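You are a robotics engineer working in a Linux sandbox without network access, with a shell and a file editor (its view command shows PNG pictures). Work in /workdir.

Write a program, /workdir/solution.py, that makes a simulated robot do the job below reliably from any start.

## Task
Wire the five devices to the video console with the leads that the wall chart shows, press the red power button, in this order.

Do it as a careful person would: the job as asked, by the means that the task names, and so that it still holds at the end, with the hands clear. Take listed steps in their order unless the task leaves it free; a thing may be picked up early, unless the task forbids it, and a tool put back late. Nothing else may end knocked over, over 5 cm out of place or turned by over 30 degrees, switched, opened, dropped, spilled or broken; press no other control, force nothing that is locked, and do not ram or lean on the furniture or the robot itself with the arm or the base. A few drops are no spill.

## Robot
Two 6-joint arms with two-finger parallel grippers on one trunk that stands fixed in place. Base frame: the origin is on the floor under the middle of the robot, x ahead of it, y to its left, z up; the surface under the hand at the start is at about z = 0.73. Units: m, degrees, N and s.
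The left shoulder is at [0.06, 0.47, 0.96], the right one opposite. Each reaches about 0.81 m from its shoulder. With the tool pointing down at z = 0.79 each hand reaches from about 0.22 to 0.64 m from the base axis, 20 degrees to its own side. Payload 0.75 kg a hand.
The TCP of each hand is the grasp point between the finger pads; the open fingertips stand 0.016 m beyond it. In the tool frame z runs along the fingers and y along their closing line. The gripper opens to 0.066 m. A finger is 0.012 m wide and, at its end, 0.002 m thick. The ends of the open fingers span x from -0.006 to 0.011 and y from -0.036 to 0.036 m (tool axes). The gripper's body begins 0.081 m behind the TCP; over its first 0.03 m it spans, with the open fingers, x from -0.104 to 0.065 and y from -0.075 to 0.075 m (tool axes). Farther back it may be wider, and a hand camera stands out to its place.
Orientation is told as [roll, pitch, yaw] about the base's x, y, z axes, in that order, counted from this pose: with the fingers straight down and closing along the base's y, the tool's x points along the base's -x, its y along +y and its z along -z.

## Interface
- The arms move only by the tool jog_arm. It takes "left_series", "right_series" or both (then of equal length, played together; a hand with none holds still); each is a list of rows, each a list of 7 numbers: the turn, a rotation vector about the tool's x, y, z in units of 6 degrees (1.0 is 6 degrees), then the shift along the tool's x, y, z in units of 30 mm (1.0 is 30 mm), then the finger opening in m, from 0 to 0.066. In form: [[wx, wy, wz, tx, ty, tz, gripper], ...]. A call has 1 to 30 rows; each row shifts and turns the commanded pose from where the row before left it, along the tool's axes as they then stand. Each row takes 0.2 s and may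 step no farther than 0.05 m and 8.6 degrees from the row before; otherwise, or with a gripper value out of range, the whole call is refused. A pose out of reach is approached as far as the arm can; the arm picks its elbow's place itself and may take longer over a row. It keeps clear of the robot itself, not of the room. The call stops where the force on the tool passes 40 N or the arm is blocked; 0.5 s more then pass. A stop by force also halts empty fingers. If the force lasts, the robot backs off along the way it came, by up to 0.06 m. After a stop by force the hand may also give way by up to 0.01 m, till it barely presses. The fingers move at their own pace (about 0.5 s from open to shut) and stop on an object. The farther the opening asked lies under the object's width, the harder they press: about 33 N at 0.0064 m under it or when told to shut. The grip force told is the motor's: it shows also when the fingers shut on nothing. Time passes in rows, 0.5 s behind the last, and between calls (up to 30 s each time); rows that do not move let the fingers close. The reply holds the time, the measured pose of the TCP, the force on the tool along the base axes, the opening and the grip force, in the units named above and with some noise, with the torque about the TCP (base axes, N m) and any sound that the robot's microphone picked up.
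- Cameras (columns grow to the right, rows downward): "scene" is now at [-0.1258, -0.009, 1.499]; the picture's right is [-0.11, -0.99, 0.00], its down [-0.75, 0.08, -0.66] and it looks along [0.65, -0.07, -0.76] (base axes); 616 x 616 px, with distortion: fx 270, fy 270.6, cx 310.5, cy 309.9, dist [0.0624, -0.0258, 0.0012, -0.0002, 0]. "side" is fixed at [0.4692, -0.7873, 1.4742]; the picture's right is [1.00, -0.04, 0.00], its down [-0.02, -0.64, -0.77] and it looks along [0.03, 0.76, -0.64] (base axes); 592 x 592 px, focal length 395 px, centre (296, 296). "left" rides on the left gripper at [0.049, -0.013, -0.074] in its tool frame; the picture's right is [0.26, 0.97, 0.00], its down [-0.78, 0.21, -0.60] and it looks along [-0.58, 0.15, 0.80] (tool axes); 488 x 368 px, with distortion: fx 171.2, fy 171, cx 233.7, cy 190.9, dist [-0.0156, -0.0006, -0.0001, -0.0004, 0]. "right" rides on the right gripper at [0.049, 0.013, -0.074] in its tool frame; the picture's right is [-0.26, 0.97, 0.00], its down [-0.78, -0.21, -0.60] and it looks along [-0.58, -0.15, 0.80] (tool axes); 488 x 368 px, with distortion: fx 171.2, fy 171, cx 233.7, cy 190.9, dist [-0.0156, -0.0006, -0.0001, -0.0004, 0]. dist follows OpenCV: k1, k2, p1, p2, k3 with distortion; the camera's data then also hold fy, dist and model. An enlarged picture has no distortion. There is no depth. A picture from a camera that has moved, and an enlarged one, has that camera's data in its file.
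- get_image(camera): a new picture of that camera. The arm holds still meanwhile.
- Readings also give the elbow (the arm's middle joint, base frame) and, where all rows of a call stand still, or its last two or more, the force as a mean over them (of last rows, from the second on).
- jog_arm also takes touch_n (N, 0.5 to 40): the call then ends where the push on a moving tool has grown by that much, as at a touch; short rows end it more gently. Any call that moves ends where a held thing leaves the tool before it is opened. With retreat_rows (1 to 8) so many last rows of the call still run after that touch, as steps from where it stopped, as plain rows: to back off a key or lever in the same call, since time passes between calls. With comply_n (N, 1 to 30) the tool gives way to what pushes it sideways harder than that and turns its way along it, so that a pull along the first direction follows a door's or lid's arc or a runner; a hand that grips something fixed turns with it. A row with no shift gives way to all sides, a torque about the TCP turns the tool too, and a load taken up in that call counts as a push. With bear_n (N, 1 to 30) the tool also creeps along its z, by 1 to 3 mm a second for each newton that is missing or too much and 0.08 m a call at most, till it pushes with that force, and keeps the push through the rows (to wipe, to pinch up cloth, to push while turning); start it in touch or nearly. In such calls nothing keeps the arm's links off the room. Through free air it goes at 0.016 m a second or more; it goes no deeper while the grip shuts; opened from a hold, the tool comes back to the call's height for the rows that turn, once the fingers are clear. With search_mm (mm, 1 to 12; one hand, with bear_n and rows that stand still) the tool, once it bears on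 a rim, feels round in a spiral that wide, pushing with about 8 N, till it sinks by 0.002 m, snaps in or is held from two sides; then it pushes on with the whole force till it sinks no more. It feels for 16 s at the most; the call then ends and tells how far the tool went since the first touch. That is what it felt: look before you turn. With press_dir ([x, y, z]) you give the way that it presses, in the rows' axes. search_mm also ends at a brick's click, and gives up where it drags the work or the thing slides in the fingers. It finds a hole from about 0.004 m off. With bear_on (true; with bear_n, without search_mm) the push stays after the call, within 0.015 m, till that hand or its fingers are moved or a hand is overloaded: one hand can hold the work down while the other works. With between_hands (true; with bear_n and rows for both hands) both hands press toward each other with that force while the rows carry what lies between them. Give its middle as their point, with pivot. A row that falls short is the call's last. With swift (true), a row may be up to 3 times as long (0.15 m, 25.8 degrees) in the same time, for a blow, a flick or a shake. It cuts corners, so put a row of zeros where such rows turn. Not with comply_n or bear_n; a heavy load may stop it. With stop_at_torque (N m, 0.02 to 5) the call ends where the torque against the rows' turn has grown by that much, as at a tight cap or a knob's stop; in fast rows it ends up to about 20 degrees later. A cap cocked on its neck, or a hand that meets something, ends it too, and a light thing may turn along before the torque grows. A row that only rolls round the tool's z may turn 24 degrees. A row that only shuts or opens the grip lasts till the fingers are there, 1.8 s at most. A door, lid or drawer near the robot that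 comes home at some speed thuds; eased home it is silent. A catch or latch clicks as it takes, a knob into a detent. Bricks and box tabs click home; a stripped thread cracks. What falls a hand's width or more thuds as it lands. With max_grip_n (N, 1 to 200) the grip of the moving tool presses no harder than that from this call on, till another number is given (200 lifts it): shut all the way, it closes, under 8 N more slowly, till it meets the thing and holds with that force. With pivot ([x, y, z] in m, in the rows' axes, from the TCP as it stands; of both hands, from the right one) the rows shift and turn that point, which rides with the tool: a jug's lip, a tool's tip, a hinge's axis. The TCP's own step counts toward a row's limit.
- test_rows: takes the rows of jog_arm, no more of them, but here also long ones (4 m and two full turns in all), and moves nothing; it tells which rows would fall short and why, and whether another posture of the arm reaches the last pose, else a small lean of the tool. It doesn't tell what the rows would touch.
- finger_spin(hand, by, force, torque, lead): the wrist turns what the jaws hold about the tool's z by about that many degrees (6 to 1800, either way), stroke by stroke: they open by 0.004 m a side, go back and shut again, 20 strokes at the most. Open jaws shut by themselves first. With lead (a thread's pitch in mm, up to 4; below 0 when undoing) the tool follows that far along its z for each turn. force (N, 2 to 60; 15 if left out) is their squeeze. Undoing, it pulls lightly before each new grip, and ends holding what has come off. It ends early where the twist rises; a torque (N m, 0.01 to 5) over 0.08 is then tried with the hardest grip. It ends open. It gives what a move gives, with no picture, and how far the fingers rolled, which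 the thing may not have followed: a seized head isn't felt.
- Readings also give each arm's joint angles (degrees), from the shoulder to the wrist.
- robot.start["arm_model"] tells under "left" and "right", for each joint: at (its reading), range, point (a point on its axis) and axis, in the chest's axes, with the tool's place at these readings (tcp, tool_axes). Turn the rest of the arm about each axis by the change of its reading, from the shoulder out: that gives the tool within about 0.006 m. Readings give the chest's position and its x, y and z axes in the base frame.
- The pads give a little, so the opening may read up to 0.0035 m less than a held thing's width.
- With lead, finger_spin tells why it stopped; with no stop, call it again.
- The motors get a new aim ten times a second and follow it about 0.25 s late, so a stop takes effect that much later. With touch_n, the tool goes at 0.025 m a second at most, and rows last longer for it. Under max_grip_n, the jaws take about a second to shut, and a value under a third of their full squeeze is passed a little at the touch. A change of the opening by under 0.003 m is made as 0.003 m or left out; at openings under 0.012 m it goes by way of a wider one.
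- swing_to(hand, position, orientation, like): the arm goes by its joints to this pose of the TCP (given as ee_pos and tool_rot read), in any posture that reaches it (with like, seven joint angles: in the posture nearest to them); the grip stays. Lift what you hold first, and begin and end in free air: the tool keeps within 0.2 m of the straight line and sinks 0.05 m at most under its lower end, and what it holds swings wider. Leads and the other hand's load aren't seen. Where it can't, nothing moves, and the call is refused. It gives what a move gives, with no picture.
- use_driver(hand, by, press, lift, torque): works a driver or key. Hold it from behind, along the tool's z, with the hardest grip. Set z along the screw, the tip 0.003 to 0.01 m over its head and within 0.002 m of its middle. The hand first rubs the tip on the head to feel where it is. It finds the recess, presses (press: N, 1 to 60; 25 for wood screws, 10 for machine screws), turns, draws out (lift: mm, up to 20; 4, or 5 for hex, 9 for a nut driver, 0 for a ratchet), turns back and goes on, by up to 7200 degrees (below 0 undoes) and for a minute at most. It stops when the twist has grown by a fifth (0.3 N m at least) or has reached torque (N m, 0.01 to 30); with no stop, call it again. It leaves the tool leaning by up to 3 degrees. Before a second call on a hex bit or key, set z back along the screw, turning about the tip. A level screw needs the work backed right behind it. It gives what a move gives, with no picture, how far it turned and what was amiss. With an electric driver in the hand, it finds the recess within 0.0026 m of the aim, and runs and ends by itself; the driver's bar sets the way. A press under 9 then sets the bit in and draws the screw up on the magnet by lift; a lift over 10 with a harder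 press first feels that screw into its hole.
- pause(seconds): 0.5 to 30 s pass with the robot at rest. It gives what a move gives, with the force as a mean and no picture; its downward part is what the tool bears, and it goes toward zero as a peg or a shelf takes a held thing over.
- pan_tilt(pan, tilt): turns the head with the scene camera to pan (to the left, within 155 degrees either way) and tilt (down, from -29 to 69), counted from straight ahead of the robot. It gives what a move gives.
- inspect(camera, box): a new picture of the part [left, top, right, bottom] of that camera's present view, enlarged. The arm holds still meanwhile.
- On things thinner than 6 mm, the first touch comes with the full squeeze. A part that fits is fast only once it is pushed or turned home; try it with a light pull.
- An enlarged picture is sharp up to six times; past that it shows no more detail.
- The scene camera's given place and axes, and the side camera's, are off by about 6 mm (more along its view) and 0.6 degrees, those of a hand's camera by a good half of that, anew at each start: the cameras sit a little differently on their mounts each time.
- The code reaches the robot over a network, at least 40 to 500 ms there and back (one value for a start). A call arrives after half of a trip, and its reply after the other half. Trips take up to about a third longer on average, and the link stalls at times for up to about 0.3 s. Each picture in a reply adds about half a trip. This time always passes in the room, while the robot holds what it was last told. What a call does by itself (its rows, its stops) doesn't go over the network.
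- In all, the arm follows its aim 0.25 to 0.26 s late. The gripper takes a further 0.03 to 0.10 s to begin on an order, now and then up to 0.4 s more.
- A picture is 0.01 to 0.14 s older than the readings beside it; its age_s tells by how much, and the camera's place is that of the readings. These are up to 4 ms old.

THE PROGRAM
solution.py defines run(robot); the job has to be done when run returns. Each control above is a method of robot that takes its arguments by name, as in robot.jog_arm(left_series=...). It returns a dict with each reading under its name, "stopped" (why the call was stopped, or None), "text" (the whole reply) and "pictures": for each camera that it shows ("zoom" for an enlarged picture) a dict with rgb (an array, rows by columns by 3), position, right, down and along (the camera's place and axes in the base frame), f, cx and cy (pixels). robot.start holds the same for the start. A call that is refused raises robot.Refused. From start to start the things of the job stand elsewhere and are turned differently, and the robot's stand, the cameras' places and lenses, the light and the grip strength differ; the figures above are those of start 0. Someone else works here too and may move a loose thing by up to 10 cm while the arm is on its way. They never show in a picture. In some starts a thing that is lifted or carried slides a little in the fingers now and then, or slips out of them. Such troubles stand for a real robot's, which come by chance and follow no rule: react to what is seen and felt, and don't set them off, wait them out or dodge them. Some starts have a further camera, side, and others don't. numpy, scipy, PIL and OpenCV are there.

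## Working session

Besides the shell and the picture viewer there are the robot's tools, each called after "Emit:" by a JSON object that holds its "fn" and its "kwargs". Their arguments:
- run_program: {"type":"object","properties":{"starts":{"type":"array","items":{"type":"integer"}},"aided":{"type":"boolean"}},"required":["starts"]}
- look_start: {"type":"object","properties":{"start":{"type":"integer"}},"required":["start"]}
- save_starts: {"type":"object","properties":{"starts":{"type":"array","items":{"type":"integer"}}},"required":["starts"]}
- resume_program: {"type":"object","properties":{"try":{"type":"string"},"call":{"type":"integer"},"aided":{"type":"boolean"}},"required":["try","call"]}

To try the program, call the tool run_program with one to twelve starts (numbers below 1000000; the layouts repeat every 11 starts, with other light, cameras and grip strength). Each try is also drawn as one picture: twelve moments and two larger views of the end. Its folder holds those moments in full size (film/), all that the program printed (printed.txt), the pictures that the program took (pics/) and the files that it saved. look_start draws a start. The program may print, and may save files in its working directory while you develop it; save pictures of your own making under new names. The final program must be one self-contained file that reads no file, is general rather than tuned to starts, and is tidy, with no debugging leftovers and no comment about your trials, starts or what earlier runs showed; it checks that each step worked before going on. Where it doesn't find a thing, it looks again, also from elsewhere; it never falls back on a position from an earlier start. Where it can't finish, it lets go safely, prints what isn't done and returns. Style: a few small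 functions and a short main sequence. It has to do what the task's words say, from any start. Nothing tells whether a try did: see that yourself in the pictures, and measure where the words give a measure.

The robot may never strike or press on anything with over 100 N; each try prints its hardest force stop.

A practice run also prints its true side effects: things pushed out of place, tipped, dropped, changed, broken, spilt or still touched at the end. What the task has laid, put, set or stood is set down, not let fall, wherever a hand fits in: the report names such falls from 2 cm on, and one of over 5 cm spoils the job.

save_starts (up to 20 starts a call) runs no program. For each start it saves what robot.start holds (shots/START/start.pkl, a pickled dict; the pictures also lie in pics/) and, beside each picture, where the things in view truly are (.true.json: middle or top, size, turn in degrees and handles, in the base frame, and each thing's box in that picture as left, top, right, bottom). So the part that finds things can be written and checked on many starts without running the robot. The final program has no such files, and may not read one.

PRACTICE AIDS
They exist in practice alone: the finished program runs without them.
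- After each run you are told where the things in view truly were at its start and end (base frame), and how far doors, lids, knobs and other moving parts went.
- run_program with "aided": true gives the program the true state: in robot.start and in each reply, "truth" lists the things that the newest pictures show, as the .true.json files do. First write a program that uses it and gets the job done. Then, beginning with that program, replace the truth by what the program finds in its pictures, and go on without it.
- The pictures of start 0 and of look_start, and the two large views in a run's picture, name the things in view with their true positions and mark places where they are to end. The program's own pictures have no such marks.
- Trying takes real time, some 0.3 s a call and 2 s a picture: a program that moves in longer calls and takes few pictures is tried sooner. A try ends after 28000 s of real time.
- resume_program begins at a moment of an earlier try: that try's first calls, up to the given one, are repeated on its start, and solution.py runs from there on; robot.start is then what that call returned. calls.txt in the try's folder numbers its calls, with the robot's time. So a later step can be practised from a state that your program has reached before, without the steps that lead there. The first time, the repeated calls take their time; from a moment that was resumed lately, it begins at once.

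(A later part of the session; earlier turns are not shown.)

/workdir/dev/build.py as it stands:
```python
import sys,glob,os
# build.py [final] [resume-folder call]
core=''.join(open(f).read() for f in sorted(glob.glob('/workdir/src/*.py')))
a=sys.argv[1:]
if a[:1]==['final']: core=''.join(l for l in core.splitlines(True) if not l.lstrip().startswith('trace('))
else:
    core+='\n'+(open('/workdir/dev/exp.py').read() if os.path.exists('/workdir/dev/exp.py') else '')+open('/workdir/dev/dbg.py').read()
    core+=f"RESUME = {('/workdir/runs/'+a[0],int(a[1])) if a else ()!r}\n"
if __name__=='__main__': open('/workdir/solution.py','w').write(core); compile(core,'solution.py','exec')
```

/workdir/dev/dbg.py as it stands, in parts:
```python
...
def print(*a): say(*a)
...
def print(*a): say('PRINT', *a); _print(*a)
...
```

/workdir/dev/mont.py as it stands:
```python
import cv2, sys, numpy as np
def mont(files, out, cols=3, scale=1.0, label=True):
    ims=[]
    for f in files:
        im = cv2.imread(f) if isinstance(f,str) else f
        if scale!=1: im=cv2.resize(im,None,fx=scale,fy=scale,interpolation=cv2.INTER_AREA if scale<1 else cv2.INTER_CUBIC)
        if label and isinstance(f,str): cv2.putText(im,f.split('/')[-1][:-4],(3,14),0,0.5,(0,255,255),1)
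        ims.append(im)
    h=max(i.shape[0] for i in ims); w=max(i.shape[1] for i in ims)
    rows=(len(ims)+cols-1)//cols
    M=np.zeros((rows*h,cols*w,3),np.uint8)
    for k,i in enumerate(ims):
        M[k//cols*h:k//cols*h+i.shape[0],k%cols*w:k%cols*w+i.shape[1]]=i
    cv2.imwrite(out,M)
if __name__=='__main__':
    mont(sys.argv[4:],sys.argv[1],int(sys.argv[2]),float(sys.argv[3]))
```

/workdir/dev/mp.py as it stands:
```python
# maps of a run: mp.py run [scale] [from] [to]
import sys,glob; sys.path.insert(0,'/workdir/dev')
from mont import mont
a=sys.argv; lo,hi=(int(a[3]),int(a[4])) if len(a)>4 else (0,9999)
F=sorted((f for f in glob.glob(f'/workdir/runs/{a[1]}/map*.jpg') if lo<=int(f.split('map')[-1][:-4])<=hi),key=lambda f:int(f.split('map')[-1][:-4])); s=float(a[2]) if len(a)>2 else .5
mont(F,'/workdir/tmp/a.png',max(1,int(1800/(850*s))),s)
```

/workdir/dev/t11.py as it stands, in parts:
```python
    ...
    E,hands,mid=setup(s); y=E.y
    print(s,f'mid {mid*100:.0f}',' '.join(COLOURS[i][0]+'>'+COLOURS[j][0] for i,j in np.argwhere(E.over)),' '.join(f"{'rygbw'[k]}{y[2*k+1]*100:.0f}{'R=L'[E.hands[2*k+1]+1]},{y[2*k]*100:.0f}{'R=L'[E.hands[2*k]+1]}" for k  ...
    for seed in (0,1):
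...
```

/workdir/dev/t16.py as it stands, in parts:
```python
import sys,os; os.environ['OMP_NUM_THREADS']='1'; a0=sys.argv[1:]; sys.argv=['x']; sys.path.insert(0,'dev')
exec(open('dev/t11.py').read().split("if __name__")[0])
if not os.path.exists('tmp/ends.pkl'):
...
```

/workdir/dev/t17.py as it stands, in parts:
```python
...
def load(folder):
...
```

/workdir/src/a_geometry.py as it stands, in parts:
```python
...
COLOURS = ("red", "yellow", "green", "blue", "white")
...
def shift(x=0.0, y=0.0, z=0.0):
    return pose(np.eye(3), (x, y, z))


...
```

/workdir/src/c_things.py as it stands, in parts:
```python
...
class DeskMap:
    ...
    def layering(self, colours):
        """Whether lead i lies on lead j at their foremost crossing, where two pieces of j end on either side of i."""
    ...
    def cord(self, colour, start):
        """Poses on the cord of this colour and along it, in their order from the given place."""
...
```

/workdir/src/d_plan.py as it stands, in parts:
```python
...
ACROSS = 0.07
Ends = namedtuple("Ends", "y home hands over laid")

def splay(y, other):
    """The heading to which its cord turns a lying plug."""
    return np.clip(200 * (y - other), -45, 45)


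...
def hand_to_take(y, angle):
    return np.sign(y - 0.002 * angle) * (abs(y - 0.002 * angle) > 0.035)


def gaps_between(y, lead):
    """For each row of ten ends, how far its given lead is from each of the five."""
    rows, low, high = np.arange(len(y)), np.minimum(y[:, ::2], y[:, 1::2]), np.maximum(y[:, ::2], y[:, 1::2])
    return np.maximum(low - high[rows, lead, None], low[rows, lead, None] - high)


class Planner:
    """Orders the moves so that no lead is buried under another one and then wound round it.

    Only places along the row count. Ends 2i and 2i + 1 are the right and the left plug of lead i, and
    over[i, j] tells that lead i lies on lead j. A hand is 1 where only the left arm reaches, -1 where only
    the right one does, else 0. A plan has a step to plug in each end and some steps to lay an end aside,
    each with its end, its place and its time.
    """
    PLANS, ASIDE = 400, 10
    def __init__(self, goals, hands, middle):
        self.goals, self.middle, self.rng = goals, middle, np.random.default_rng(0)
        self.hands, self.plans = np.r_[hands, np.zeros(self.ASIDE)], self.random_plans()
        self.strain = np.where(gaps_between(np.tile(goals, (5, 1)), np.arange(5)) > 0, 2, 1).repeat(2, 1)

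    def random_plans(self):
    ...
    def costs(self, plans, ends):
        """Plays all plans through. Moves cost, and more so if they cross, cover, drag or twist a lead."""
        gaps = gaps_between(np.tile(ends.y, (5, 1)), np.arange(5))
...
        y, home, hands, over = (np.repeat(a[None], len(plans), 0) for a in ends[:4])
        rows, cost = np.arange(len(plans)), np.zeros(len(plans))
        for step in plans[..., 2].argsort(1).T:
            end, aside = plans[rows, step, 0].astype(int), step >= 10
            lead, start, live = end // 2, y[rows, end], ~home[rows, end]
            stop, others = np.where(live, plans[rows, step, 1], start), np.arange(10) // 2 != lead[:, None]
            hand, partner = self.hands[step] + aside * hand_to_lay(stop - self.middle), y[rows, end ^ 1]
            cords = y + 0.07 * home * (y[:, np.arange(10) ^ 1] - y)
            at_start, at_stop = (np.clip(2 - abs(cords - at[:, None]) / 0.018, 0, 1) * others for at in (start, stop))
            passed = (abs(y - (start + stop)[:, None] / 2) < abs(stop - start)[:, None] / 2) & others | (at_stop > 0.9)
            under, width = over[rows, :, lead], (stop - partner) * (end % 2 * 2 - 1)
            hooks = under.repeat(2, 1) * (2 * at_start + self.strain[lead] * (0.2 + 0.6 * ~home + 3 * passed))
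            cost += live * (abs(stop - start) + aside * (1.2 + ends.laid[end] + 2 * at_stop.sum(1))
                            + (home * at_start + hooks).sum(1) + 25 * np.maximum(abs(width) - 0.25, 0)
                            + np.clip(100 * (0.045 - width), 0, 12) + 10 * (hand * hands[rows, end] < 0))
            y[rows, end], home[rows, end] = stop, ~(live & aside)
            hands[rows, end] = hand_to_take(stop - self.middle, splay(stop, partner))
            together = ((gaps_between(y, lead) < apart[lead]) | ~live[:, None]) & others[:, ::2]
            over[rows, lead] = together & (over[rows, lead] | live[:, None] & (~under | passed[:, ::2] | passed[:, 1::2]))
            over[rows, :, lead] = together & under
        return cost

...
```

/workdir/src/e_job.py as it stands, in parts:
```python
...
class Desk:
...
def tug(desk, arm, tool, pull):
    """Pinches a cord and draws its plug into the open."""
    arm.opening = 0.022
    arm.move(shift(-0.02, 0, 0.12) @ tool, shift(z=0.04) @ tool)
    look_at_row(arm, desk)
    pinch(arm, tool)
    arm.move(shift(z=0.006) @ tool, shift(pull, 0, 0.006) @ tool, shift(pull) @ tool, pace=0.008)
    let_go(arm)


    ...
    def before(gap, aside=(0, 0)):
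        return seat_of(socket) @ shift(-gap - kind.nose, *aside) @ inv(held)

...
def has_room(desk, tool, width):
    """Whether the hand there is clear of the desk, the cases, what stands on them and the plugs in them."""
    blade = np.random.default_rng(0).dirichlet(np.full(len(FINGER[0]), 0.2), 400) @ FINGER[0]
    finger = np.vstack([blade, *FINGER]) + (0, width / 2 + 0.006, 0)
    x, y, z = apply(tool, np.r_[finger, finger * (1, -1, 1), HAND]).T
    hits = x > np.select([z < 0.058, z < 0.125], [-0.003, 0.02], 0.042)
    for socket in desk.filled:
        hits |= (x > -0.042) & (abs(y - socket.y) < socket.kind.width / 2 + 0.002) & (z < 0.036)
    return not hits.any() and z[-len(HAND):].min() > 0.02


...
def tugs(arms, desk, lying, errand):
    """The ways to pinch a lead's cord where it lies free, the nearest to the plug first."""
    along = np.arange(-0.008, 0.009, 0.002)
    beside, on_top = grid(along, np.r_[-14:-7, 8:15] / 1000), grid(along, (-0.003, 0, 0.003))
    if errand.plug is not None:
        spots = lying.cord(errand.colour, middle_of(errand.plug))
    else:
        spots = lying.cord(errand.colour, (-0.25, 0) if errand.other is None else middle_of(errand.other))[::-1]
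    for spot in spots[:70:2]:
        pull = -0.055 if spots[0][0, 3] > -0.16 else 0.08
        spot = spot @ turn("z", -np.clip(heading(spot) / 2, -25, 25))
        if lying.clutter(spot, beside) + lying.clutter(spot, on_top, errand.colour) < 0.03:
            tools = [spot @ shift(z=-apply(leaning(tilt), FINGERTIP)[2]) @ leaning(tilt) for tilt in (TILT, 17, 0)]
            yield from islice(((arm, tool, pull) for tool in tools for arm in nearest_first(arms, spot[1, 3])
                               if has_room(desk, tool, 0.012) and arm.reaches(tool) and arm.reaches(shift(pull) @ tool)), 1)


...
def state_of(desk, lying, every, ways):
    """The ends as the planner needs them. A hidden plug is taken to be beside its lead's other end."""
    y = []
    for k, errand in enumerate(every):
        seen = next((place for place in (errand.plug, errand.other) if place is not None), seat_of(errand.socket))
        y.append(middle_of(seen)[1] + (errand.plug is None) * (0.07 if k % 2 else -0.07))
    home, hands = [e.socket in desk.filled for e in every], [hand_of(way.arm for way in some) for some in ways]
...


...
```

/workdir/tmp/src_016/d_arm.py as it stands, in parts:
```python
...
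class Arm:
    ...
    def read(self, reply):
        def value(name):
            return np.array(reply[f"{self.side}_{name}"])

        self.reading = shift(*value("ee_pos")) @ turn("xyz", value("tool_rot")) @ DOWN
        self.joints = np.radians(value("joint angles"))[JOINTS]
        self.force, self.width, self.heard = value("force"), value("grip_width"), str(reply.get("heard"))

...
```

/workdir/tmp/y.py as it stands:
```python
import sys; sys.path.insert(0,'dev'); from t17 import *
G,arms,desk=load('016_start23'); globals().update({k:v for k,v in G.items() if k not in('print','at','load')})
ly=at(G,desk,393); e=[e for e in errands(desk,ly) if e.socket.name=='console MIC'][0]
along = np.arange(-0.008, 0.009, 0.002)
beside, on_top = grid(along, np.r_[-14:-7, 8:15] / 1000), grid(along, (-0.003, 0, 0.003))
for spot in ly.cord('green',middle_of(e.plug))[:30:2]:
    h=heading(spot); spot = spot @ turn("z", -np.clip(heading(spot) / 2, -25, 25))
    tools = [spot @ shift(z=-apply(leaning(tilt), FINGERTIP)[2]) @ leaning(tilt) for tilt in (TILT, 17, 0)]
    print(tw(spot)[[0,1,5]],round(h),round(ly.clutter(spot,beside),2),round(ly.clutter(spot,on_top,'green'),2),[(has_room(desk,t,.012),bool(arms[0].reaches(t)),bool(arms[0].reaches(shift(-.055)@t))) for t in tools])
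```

```bash
cd /workdir; python3 - <<'EOF'
def sub(f,a,b):
    s=open(f).read(); assert s.count(a)==1,(f,a,s.count(a)); open(f,'w').write(s.replace(a,b))
def between(f,a,b,new):
    s=open(f).read(); i=s.index(a); j=s.index(b,i); open(f,'w').write(s[:i]+new+s[j:])
J='src/e_job.py'
sub(J,'(abs(y - socket.y) < socket.kind.width / 2 + 0.002) & (z < 0.036)','(abs(y - socket.y) < np.where(x > -0.03, socket.kind.width / 2 + 0.002, 0.006)) & (z < 0.036)')
sub(J,'has_room(desk, tool, 0.012)','has_room(desk, tool, 0.008)')
sub(J,'arm.opening = 0.022','arm.opening = 0.019')
sub(J,'np.r_[-14:-7, 8:15] / 1000','np.r_[-13:-7, 8:14] / 1000')
P='src/d_plan.py'
sub(P,'"y home hands over laid"','"y home hands over bend laid"')
between(P,'def gaps_between','class Planner','''def gaps_between(y, bend, lead):
    """For each row of ten ends and five bends, how far its given lead is from each of the five."""
    low = np.minimum(np.minimum(y[:, ::2], y[:, 1::2]), bend - 0.03)
    high, rows = np.maximum(np.maximum(y[:, ::2], y[:, 1::2]), bend + 0.03), np.arange(len(y))
    return np.maximum(low - high[rows, lead, None], low[rows, lead, None] - high)


''')
sub(P,'''        self.strain = np.where(gaps_between(np.tile(goals, (5, 1)), np.arange(5)) > 0, 2, 1).repeat(2, 1)
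''','''        apart = goals[::2, None] > goals[1::2]
        self.strain = (1 + (apart | apart.T)).repeat(2, 1)
''')
sub(P,'''        gaps = gaps_between(np.tile(ends.y, (5, 1)), np.arange(5))
        apart = np.where(ends.over | ends.over.T, gaps.clip(-0.03) + 0.11, 0.02)
        y, home, hands, over = (np.repeat(a[None], len(plans), 0) for a in ends[:4])
''','''        y, home, hands, over, bend = (np.repeat(a[None], len(plans), 0) for a in ends[:5])
''')
between(P,'            y[rows, end], home[rows, end] = stop','        return cost','''            before, slack = gaps_between(y, bend, lead), 0.13 - 0.05 * (home[rows, end ^ 1] + 1.0 * ~aside) + ~live
            y[rows, end], home[rows, end] = stop, ~(live & aside)
            hands[rows, end] = hand_to_take(stop - self.middle, splay(stop, partner))
            bend[rows, lead] = np.clip(bend[rows, lead], (stop + partner) / 2 - slack, (stop + partner) / 2 + slack)
            gaps = gaps_between(y, bend, lead)
            together, covers = (gaps < np.maximum(before, 0.01) + 1e-6) & others[:, ::2], ~under & (gaps < before.clip(max=0.02) - 0.01)
            over[rows, lead] = together & (over[rows, lead] | covers | live[:, None] & (passed[:, ::2] | passed[:, 1::2]))
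            over[rows, :, lead] = together & under
''')
sub(J,'''    return Ends(*map(np.array, (y, home, hands, lying.layering(COLOURS), [desk.laid[e.socket] for e in every])))''',
'''    bends = [min(lying.cord(colour, (-0.15, at)) or [shift(y=at)], key=lambda spot: spot[0, 3])[1, 3]
             for colour, at in zip(COLOURS, y[::2])]
    return Ends(*map(np.array, (y, home, hands, lying.layering(COLOURS), bends, [desk.laid[e.socket] for e in every])))''')
sub(J,"lying.cord(colour, (-0.15, at))","lying.cord(colour, (-0.09, at))")
sub('dev/t11.py',"{'R=L'[E.hands[2*k]+1]}\"","{'R=L'[E.hands[2*k]+1]}~{E.bend[k]*100:.0f}\"")
sub('tmp/y.py','.012','.008')
EOF
python3 tmp/y.py | cut -c1-100;  (python3 dev/t11.py 1 3 5 7 9 0 > tmp/a.txt &  python3 dev/t11.py 4 6 2 8 10 > tmp/b.txt; wait); cat tmp/a.txt tmp/b.txt
```

```text
[-10.80  18.80  -9.37] -19 0.27 0.0 [(False, True, True), (False, True, True), (False, False, False)
[-9.20 18.80  4.73] 9 0.29 0.0 [(False, True, True), (False, False, True), (False, False, False)]
[-7.50 19.36 26.20] 51 0.34 0.0 [(False, False, True), (False, False, True), (False, False, False)]
[-29.80  44.60 -26.12] -51 0.06 0.0 [(np.True_, True, True), (False, True, True), (False, False, Tru
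[-31.07  45.93 -24.02] -48 0.06 0.0 [(np.True_, True, True), (False, True, True), (False, False, Tru
[-34.36  49.73 -21.79] -44 0.03 0.0 [(np.True_, True, True), (False, True, True), (False, False, Tru
[-38.33  53.67 -22.50] -45 0.0 0.0 [(np.True_, True, True), (False, True, True), (False, True, True)
[-41.33  56.67 -22.50] -45 0.0 0.0 [(np.True_, True, True), (np.True_, True, True), (False, True, Tr
[-44.33  59.67 -22.50] -45 0.0 0.0 [(False, True, True), (np.True_, True, True), (False, True, True)
[-47.33  62.67 -22.50] -45 0.0 0.0 [(np.True_, True, True), (False, True, True), (False, True, True)
[-51.00  65.90 -20.76] -42 0.02 0.0 [(False, True, True), (False, True, True), (False, True, True)]
[-54.00  68.30 -18.94] -38 0.13 0.0 [(np.True_, True, True), (np.True_, True, True), (False, True, T
[-54.67  69.00 -16.99] -34 0.15 0.0 [(np.True_, True, True), (np.True_, True, True), (False, True, T
[-56.14  70.14 -14.94] -30 0.17 0.04 [(np.True_, True, True), (np.True_, True, True), (False, True, 
[-74.00  82.50 -14.62] -29 0.14 0.0 [(np.True_, True, True), (np.True_, True, True), (False, True, T
1 mid -1 r>g r22L,16L~9 g11L,4L~16 y-1=,-8R~-12 w-16R,-23R~-25 b-30R,-37R~-33 LLLLRRR=RR
    20.3 Yl(1) Yr(-3) Gr(-7) Wl Gl(5) Bl(-19) Rr Wr Rl Br Gr Gl Yl Yr Bl 33.7
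    20.3 Yl(1) Yr(-3) Gr(-7) Wl Bl(-19) Gl(5) Rr Wr Br Rl Gr Gl Yl Yr Bl 34.3
3 mid -2 g>y r25L,18L~20 g10L,3=~8 y-1L,-8R~-0 w-14R,-21R~-13 b-27R,-34R~-22 LLLLRRR=RR
    17.8 Yr(-3) Wl Gr Gl(9) Gl Rr Rl Yl Yr Bl Wr(-29) Br Wr 27.7
    17.8 Yr(-3) Wl Gr Gl(5) Rr Gl Rl Yl Yr Bl Wr(-29) Br Wr 27.3
5 mid -6 g>r g>y r26L,20L~12 g12L,8L~7 y1L,-6=~4 w-12=,-19R~-11 b-26R,-33R~-39 LLLLR=RLRR
    16.3 Wl Gr(-13) Gr Yr(-3) Gl Rr Rl Yl Yr Bl(-0) Wr(-27) Br Bl Wr 28.2
    16.3 Wl Gr(-13) Gr Yr(-3) Gl Rr Rl Yl Yr Bl(-0) Wr(-27) Br Bl Wr 27.6
7 mid -6 y>w r27L,20L~31 g12L,6L~1 y-3=,-10R~-11 w-12R,-18R~-19 b-27R,-34R~-43 LLLLRLRLRR
    19.7 Yr(-8) Rl(33) Rr(28) Yl Yr(23) Wl Gr(-13) Gl Gr Yr Bl(-0) Br Rr Rl Bl Wr 27.2
    19.7 Yr(-8) Rl(32) Rr(28) Yl Yr(23) Wl Gr(-13) Gl Gr Yr Rr Bl(-0) Rl Br Bl Wr 28.6
9 mid -1 b>w r27L,20L~22 g11L,5L~18 y-2=,-9R~-5 w-15R,-21R~-27 b-29R,-36R~-33 LLLLRRR=RR
    14.6 Yl(2) Yr(-3) Gr(-7) Gl(8) Wl Bl(-17) Wr Gr Gl Rr Rl Yl Yr Br Bl 28.8
    14.6 Yl(2) Yr(-3) Wl Bl(-17) Wr Br Gr(-7) Gl(6) Gr Gl Rr Rl Yl Yr Bl 28.5
0 mid -1  r30L,23L~21 g13L,6=~0 y-1=,-8R~-12 w-14R,-20R~-28 b-28R,-34R~-40 LLLLRRR=RR
    16.7 Yr(-3) Wl Bl(-30) Wr(-26) Gr Gl(4) Bl(-18) Rr Rl Gl Yl Yr Br Bl Wr 28.3
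    18.0 Yr(-3) Wl Gr Gl(4) Gl Rr Rl Yl Yr Bl Wr(-28) Br Wr 29.1
4 mid -1 r>g r26L,19L~14 g13L,7L~16 y1=,-6R~-8 w-14R,-21R~-18 b-30R,-37R~-34 LLLLRRR=RR
    19.3 Yr(-3) Gr(-7) Wl Gl(5) Rr Rl Bl(-17) Wr Gr Gl Br Yl Yr Bl 35.1
    19.3 Yr(-3) Gr(-7) Gl(5) Wl Rr Bl(-17) Wr Rl Gr Br Gl Yl Yr Bl 34.3
6 mid -3 b>w r25L,18L~14 g12L,5L~2 y-2=,-10R~-3 w-15R,-22R~-26 b-29R,-35R~-25 LLLLRRRLRR
    20.3 Yl(1) Yr(-3) Gr(-7) Wl Gl(5) Rr Gr Rl Gl Yl Yr Bl(3) Br(-18) Bl Wr Br 27.4
    19.0 Bl(-18) Yl(1) Yr(-3) Wr(-31) Gr(-7) Br Gl(6) Wl Gr Gl Rr Rl Yl Yr Bl(3) Bl Wr 27.2
2 mid -1 g>r g>y w>y r17L,11L~6 g11=,8=~-4 y-0=,-8R~-5 w-4R,-11R~-12 b-24R,-30R~-41 LLLLRRR=RR
    14.3 Bl(-18) Br Wr Wl(-28) Gr Yr(-3) Gl Rl Rr Yl Yr Bl Wl 28.7
    14.3 Bl(-18) Br Wr Wl(-28) Gr Yr(-3) Gl Rl Rr Yl Yr Bl Wl 27.7
8 mid 4 y>g w>b r27L,19L~23 g4=,-3=~6 y2=,-6R~-3 w-14R,-20R~-27 b-31R,-36R~-24 LL=LRRRRRR
    16.0 Wl Rr Rl Yl(20) Yr Wr(-16) Bl(-20) Br Yl Wr Gr Gl Bl 27.3
    14.2 Wl Rr Rl Wr(-15) Yl(20) Bl(-19) Br Wr Yr(1) Yl Yr(20) Gr Gl Bl Yr 28.0
10 mid -1 w>y r31L,24L~26 g15L,8L~12 y0=,-5R~-13 w-12R,-21R~-19 b-26R,-33R~-29 LLLLRRR=RR
    16.1 Wr Wl(-30) Yl(4) Yr(-1) Gr(-8) Gl(8) Gr Gl Rr Rl Yl Yr Bl Wl Br 28.4
    18.0 Wl Bl(-24) Br(-28) Wr Yr(-3) Gr(-7) Gl(4) Gr Rr Rl Gl Yl Yr Bl Br 28.8
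```

```bash
cd /workdir; sed -n '24,29p;388,394p' runs/016_start23/calls.txt | cut -c1-120; python3 dev/build.py 016_start23 26
```

```text
24 32.5 s jog_arm
25 34.5 s jog_arm
26 35.2 s swing_to
27 35.7 s inspect
28 35.9 s inspect
29 69.3 s jog_arm
388 1068.0 s jog_arm
389 1069.8 s jog_arm
390 1072.0 s jog_arm
391 1072.8 s swing_to
392 1072.8 s inspect
393 1072.9 s inspect
394 1084.5 s jog_arm
```

Emit:
{"fn": "resume_program", "kwargs": {"try": "016_start23", "call": 391}}

```text
start 23: the program ran to its end; ended at 1440 s after 191 calls; force stops 0; side effects: none; picture: runs/017_start23/film.png
truly, at the start (base frame, m): yellow lead middle [0.323, -0.09, 0.732]; yellow plug middle [0.422, -0.006, 0.736], turned -66.0 degrees; yellow plug middle [0.452, -0.072, 0.736], turned -66.0 degrees; red lead middle [0.301, 0.128, 0.734]; red plug middle [0.385, 0.228, 0.736], turned -56.0 degrees; red plug middle [0.425, 0.167, 0.736], turned -56.0 degrees; green lead middle [0.335, 0.144, 0.733]; green plug middle [0.466, 0.112, 0.736], turned -120.0 degrees; green plug middle [0.426, 0.05, 0.736], turned -115.0 degrees; blue lead middle [0.311, -0.323, 0.732]; blue plug middle [0.435, -0.29, 0.735], turned -83.0 degrees; blue plug middle [0.436, -0.362, 0.735], turned -95.0 degrees; white lead middle [0.316, -0.229, 0.732]; white plug middle [0.421, -0.153, 0.735], turned -68.0 degrees; white plug middle [0.447, -0.22, 0.735], turned -70.0 degrees; red power button middle [0.591, -0.063, 0.789], slid to -0.0 (shut 0.0, open 0.003)
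truly, at the end (base frame, m): yellow lead middle [0.396, 0.15, 0.742]; yellow plug middle [0.51, 0.262, 0.758], turned -90.0 degrees; yellow plug middle [0.511, 0.051, 0.759], turned -89.0 degrees; red lead middle [0.422, 0.07, 0.747]; red plug middle [0.51, 0.175, 0.758], turned -90.0 degrees; red plug middle [0.51, 0.095, 0.758], turned -90.0 degrees; green lead middle [0.413, -0.039, 0.742]; green plug middle [0.513, -0.037, 0.758], turned -91.0 degrees; green plug middle [0.513, -0.148, 0.758], turned -90.0 degrees; blue lead middle [0.399, -0.116, 0.744]; blue plug middle [0.51, 0.007, 0.758], turned -90.0 degrees; blue plug middle [0.51, -0.237, 0.758], turned -90.0 degrees; white lead middle [0.401, -0.205, 0.741]; white plug middle [0.51, -0.081, 0.758], turned -90.0 degrees; white plug middle [0.511, -0.33, 0.758], turned -90.0 degrees; red power button middle [0.591, -0.063, 0.789], slid to -0.0 (shut 0.0, open 0.003)
truly, parts that move: red power button slides from 0 (shut) to 3 (open) mm: -0 at the start, -0 to 3 on the way, -0 at the end
The five devices are wired and the console is on.
```

```bash
cd /workdir; python3 dev/sm.py 017 -p | cut -c1-190 | head -40; python3 dev/mp.py 017_start23 0.52
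```

```text
## 017_start23
28 !tug green console MIC left [-29.81  44.00  21.61  -8.72 -29.14 -32.55] -0.055 w10.3
      plan 9.8 Gl(-7) Yl Yr(2) Gl Yr Bl | r>g g>y g>w b>w
 43 gc l (-55,21,-49) b16 t30 relay s96 w10.7 ->[-90,-77,-12]
      plan 8.0 Gl Yl Yr(1) Yr Bl | r>g g>y g>w b>w
 62 gc r (-103,-71,-50) b16 t30 s96 w10.5 s78 |15N:11 SNAP|20N:15
      plan 14.2 Yl Yr(3) Bl Yr | r>y r>g g>y g>w b>w
 91 yd l (-80,6,12) b19 t30 way0.4 s54 w10.7 s77 |15N:7 SNAP|20N:10
      plan 3.5 Yr Bl | r>y g>r g>y g>w b>w
120 yc l (-22,-27,-4) b50 t30 s80 w2.5 ->[-90,-34,-36]
      plan 1.1 Yr Bl | r>g y>r y>g g>w b>w
139 yc l (-93,-40,-49) b16 t30 s98[-1 -0 0 0 7 3] w10.7 s78 |15N:8 SNAP|20N:12
      plan 0.3 Bl | y>r g>r g>w b>w
168 bc r (-79,-173,18) b16 t30 s100 w18.9 s87 |24N:6 SNAP|24N:10
199 home! 0.2/-0/78 0.1/0/81 0.8/0/96 -0.1/-1/92 0.5/-1/100 0.0/-2/100 0.2/-1/81 0.3/0/100 0.4/0/97 0.3/-0/100
200 button w0.0 0N:1.3 CLICK 4N:2.6 lamp 101 !The five devices are wired and the console is on.
   errands 6 snaps 4 pressed
```

View /workdir/tmp/a.png

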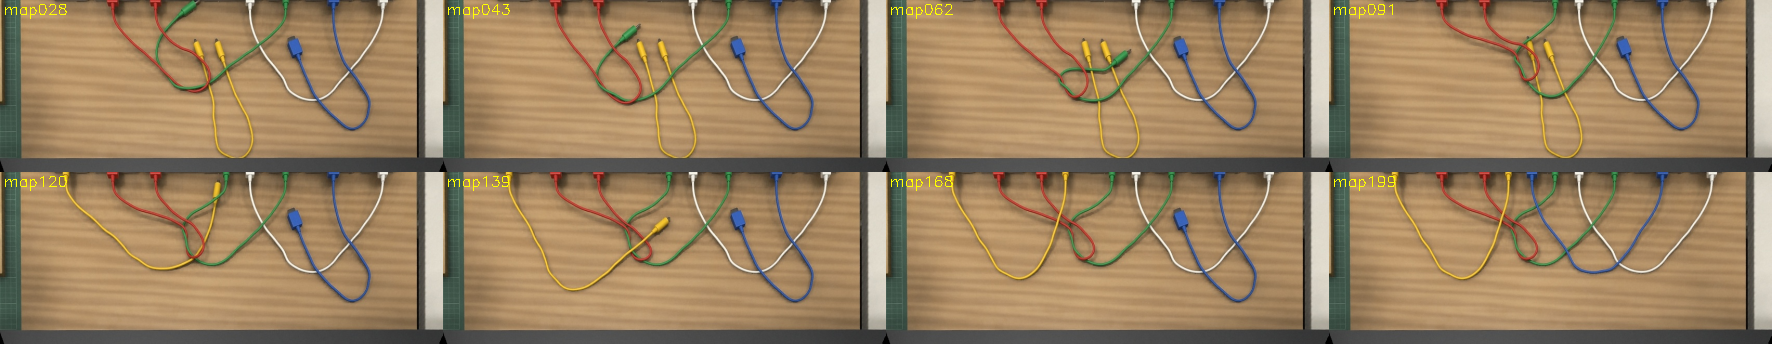

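```bash
cd /workdir; cat > dev/exp.py <<'EOF'
_ph = push_home; _N = []
def push_home(arm, seat, tip, pushes):
    _N.append(1)
    if len(_N) <= 2:
        _ph(arm, seat, tip, pushes[:2]); return True
    return _ph(arm, seat, tip, pushes)
EOF
sed -n '726,730p' runs/016_start26/calls.txt; python3 dev/build.py 016_start26 26; sed -n '136,140p' runs/017_start23/calls.txt; sed -n '498,503p' runs/017_start23/calls.txt; tail -1 runs/017_start23/calls.txt
```

```text
726 2434.3 s jog_arm
727 2436.5 s jog_arm
728 2437.6 s swing_to
729 2438.0 s inspect
730 2438.6 s inspect
136 390.0 s inspect
137 392.2 s jog_arm
138 393.6 s jog_arm
139 394.8 s jog_arm
140 396.4 s jog_arm
498 1288.6 s jog_arm
499 1291.0 s jog_arm
500 1292.6 s jog_arm
501 1295.3 s jog_arm
502 1296.1 s swing_to
503 1296.2 s inspect
582 1440.1 s inspect
```

```bash
cd /workdir; python3 dev/build.py 016_start23 26; : > dev/exp.py
```

```text
(no output)
```

Emit:
{"fn": "resume_program", "kwargs": {"try": "017_start23", "call": 502}}

```text
start 23: the program ran to its end; ended at 1646 s after 198 calls; force stops 0; side effects: none; picture: runs/018_start23/film.png
truly, at the start (base frame, m): yellow lead middle [0.323, -0.09, 0.732]; yellow plug middle [0.422, -0.006, 0.736], turned -66.0 degrees; yellow plug middle [0.452, -0.072, 0.736], turned -66.0 degrees; red lead middle [0.301, 0.128, 0.734]; red plug middle [0.385, 0.228, 0.736], turned -56.0 degrees; red plug middle [0.425, 0.167, 0.736], turned -56.0 degrees; green lead middle [0.335, 0.144, 0.733]; green plug middle [0.466, 0.112, 0.736], turned -120.0 degrees; green plug middle [0.426, 0.05, 0.736], turned -115.0 degrees; blue lead middle [0.311, -0.323, 0.732]; blue plug middle [0.435, -0.29, 0.735], turned -83.0 degrees; blue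 plug middle [0.436, -0.362, 0.735], turned -95.0 degrees; white lead middle [0.316, -0.229, 0.732]; white plug middle [0.421, -0.153, 0.735], turned -68.0 degrees; white plug middle [0.447, -0.22, 0.735], turned -70.0 degrees; red power button middle [0.591, -0.063, 0.789], slid to -0.0 (shut 0.0, open 0.003)
truly, at the end (base frame, m): yellow lead middle [0.393, 0.147, 0.742]; yellow plug middle [0.506, 0.261, 0.758], turned -87.0 degrees; yellow plug middle [0.51, 0.051, 0.758], turned -89.0 degrees; red lead middle [0.424, 0.069, 0.747]; red plug middle [0.51, 0.175, 0.758], turned -90.0 degrees; red plug middle [0.51, 0.095, 0.758], turned -90.0 degrees; green lead middle [0.411, -0.044, 0.741]; green plug middle [0.513, -0.037, 0.757], turned -90.0 degrees; green plug middle [0.513, -0.148, 0.758], turned -90.0 degrees; blue lead middle [0.399, -0.116, 0.744]; blue plug middle [0.51, 0.007, 0.758], turned -90.0 degrees; blue plug middle [0.51, -0.237, 0.758], turned -90.0 degrees; white lead middle [0.401, -0.206, 0.741]; white plug middle [0.51, -0.081, 0.758], turned -90.0 degrees; white plug middle [0.511, -0.33, 0.758], turned -90.0 degrees; red power button middle [0.591, -0.063, 0.789], slid to -0.0 (shut 0.0, open 0.003)
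truly, parts that move: red power button slides from 0 (shut) to 3 (open) mm: -0 at the start, -0 to 1.3 on the way, -0 at the end
A step went wrong: the blue plug has shifted in the fingers.
A step went wrong: the blue plug has shifted in the fingers.
The five devices are wired and the console is on.
```

```bash
cd /workdir; python3 dev/sm.py 018 | cut -c1-220 | head -40; grep -E "seated" runs/018_start23/log.txt | cut -c1-260
```

```text
## 018_start23
 28 yc l (-90,-42,-48) b16 t30 s98[-0 -1 -0 -0 7 3] w10.7 s75 |5N:4
 54 yc l (-23,35,-20) b16 t30 s97[-3 -1 -0 -0 15 4] w10.9 s72[1 0 -4 0 15 1] |5N:5
 80 yc l (-22,37,-18) b16 t30 s100[-3 -1 -0 0 15 2] w10.7 s72[1 -0 -4 0 14 -1] |15N:8 SNAP|20N:11
109 bc r (-79,-172,20) b16 t30 s100 w18.9 s95 !the blue plug has shifted in the fingers. THUD
130 bc r (-52,19,56) b13 t30 s68[-3 0 0 6 10 -5] w18.9 s89 !the blue plug has shifted in the fingers. THUD
151 bc r (-43,9,52) b19 t30 s25 w19.1 s83[-4 -1 0 -0 8 -1] |15N:7 SNAP|20N:12
180 home! 0.1/-0/78 0.1/0/78 0.2/0/100 -0.3/3/68 0.4/-1/100 -1.2/-1/100 0.2/-1/81 0.3/0/100 0.4/0/97 0.2/-0/100
180 !sure? console MIC s95 depth-1.0 w10.9|20N:15 s98 depth0.5
207 home! 0.1/-0/84 0.1/0/81 0.2/0/96 -0.2/3/68 0.4/-0/100 0.2/-1/81 0.4/0/100 0.3/0/97 0.2/-0/100
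208 button w0.0 CLICK 0N:0.7 lamp 101 !The five devices are wired and the console is on.
   errands 6 snaps 2 pressed
[28] seated [('r', 1.0, False), ('r', 1.0, False), ('y', 0.0, False), ('y', 0.87, False), ('g', 1.0, False), ('g', 1.0, False), ('b', 1.0, False), ('b', 0.0, False), ('w', 1.0, False), ('w', 1.0, False)]
[54] seated [('r', 1.0, True), ('r', 1.0, True), ('y', 0.0, True), ('y', 0.88, True), ('g', 1.0, True), ('g', 1.0, True), ('b', 1.0, True), ('b', 0.0, False), ('w', 1.0, True), ('w', 1.0, True)]
[80] seated [('r', 1.0, True), ('r', 1.0, True), ('y', 0.0, True), ('y', 0.87, True), ('g', 1.0, True), ('g', 1.0, True), ('b', 1.0, True), ('b', 0.0, False), ('w', 1.0, True), ('w', 1.0, True)]
[109] seated [('r', 1.0, True), ('r', 1.0, True), ('y', 1.0, True), ('y', 0.88, True), ('g', 1.0, True), ('g', 1.0, True), ('b', 1.0, True), ('b', 0.0, False), ('w', 1.0, True), ('w', 1.0, True)]
[130] seated [('r', 1.0, True), ('r', 1.0, True), ('y', 1.0, True), ('y', 0.88, True), ('g', 1.0, True), ('g', 1.0, True), ('b', 1.0, True), ('b', 0.0, False), ('w', 1.0, True), ('w', 1.0, True)]
[151] seated [('r', 1.0, True), ('r', 1.0, True), ('y', 1.0, True), ('y', 0.88, True), ('g', 1.0, True), ('g', 1.0, True), ('b', 1.0, True), ('b', 0.0, False), ('w', 1.0, True), ('w', 1.0, True)]
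[180] seated [('r', 1.0, True), ('r', 1.0, True), ('y', 1.0, True), ('y', 0.88, True), ('g', 1.0, True), ('g', 1.0, True), ('b', 1.0, True), ('b', 1.0, True), ('w', 1.0, True), ('w', 1.0, True)]
[207] seated [('r', 1.0, True), ('r', 1.0, True), ('y', 1.0, True), ('y', 0.88, True), ('g', 1.0, True), ('g', 1.0, True), ('b', 1.0, True), ('b', 1.0, True), ('w', 1.0, True), ('w', 1.0, True)]
```

```bash
cd /workdir; awk '{n=substr($1,2,length($1)-2)+0} n>=109 && n<=152' runs/018_start23/log.txt | grep -v seated | cut -c1-200; grep -E "^\[(180|207)\] home" runs/018_start23/log.txt | grep key; ls runs/018_start23/pics | tail -30 | tr '\n' ' '; python3 dev/mp.py 018_start23 0.52
```

```text
[109] cost 0.2921
[109] plan Bl | y>r g>r g>w b>w
[109] ===== blue console SCREEN right [ -79.34 -172.21   20.00] 0.016 -30.0 0.0 True
[111]   locate r True [-101 -185   52] moved [-1.04 -0.29 -0.81] [ 0.11 -0.06  0.01] share 0.91
[112]   plug [-0.48  0.48  0.21  0.03 -0.10  1.10] 1.0 w 30.9
[117]   shut 18.9 z 21.4 [-1.60 -0.60  1.20] [ 43  34 113 -68  14  89]
[121]   locate r True [-42  -6  39] moved [ 0.54 -1.35  0.74] [ 0.04 -0.27 -0.17] share 0.92
[122]   plug [ 1.46 -0.30  1.98 -0.08 -4.00 -0.08] 0.95 w 18.9
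[122] PRINT A step went wrong: the blue plug has shifted in the fingers.
[126]    HEARD heard: thud
[128] park [ 4.65 -0.80  4.25  0.25  1.00  0.09]
[130] cost -0.1925
[130] plan Bl | y>r g>r g>w b>g b>w
[130] ===== blue console SCREEN right [-51.77  19.17  56.50] 0.013 -30.0 0.02 True
[132]   locate r True [-68   0  46] moved [-0.51 -0.10  0.12] [ 0.02 -0.13  0.00] share 0.94
[133]   plug [-2.62  0.29  0.46  6.17 10.21 -5.49] 0.68 w 31.9
[138]   shut 18.9 z 22.1 [-3.10 -3.60  2.10] [47 60 53 10 50 -5]
[142]   locate r True [-43  -4  40] moved [ 0.05  0.01  0.05] [ 0.02 -0.00  0.02] share 0.91
[143]   plug [ 0.18 -0.06  0.84 -0.58 -1.90  0.89] 0.89 w 19.1
[143] PRINT A step went wrong: the blue plug has shifted in the fingers.
[148]    HEARD heard: thud
[149] park [ 3.13  0.80  2.81  0.00  0.80  0.00]
[151] cost -0.198
[151] plan Bl | y>r g>r g>w b>g b>w
[151] ===== blue console SCREEN right [-43.38   9.03  52.00] 0.019 -30.0 0.0 True
[180] home? key light [-0.26 -0.30 -0.02 -0.00 -0.13  2.80] 0.68
[207] home? key light [-0.22 -0.29 -0.02 -0.00 -0.13  2.83] 0.68
679_zoom.json 679_zoom.png 688_right.json 688_right.png 689_zoom.json 689_zoom.png 705_zoom.json 705_zoom.png 706_zoom.json 706_zoom.png 709_right.json 709_right.png 710_zoom.json 710_zoom.png 727_right.json 727_right.png 728_zoom.json 728_zoom.png 732_zoom.json 732_zoom.png 733_zoom.json 733_zoom.png 734_zoom.json 734_zoom.png 736_right.json 736_right.png 750_zoom.json 750_zoom.png 751_zoom.json 751_zoom.png 
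```

View /workdir/tmp/a.png

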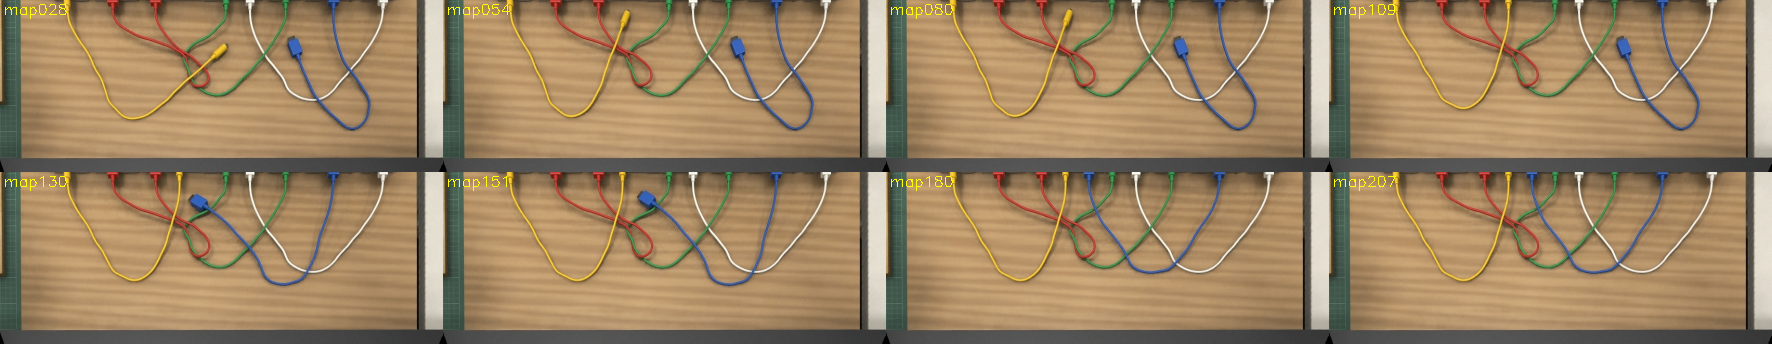

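```bash
cd /workdir; cat > tmp/x.py <<'EOF'
import pickle,numpy as np
T=pickle.load(open('runs/018_start23/tape.pkl','rb'))['calls']
for n in list(range(120,129))+list(range(143,150)):
    nm,kw,r,_=T[n-1]; rows=kw.get('right_series')
    print(n,nm,len(rows) if rows else '',rows and rows[0][-1],r['right_ee_pos'],r['right_tool_rot'],r['right_force'],r['right_grip_width'],r.get('heard'))
print(T[125][2]['text'][-400:])
EOF
python3 tmp/x.py; python3 - <<'EOF'
import cv2,numpy as np,glob
a=cv2.imread('/workdir/runs/018_start23/pics/732_zoom.png'); print(a.shape)
f=sorted(glob.glob('/workdir/runs/017_start23/pics/*zoom.png'),key=lambda f:int(f.split('/')[-1].split('_')[0]))[-5:]; print(f)
b=cv2.imread(f[0]); h=a.shape[0]
cv2.imwrite('/workdir/tmp/a.png',np.vstack([cv2.resize(x[int(h*.08):int(h*.42),int(h*.1):int(h*.9)],None,fx=1300/h/.8,fy=1300/h/.8,interpolation=cv2.INTER_CUBIC) for x in(b,a)]))
EOF
```

```text
120 jog_arm 7 0.0 [0.4881, -0.0098, 0.764] [-2.0, -29.2, -2.3] [-2.4, -3.9, 0.7] 0.0189 None
(616, 616, 3)
['/workdir/runs/017_start23/pics/610_zoom.png', '/workdir/runs/017_start23/pics/611_zoom.png', '/workdir/runs/017_start23/pics/612_zoom.png', '/workdir/runs/017_start23/pics/628_zoom.png', '/workdir/runs/017_start23/pics/629_zoom.png']Traceback (most recent call last):
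  File "/workdir/tmp/x.py", line 5, in <module>
    print(n,nm,len(rows) if rows else '',rows and rows[0][-1],r['right_ee_pos'],r['right_tool_rot'],r['right_force'],r['right_grip_width'],r.get('heard'))
                                                              ~^^^^^^^^^^^^^^^^
KeyError: 'right_ee_pos'
```

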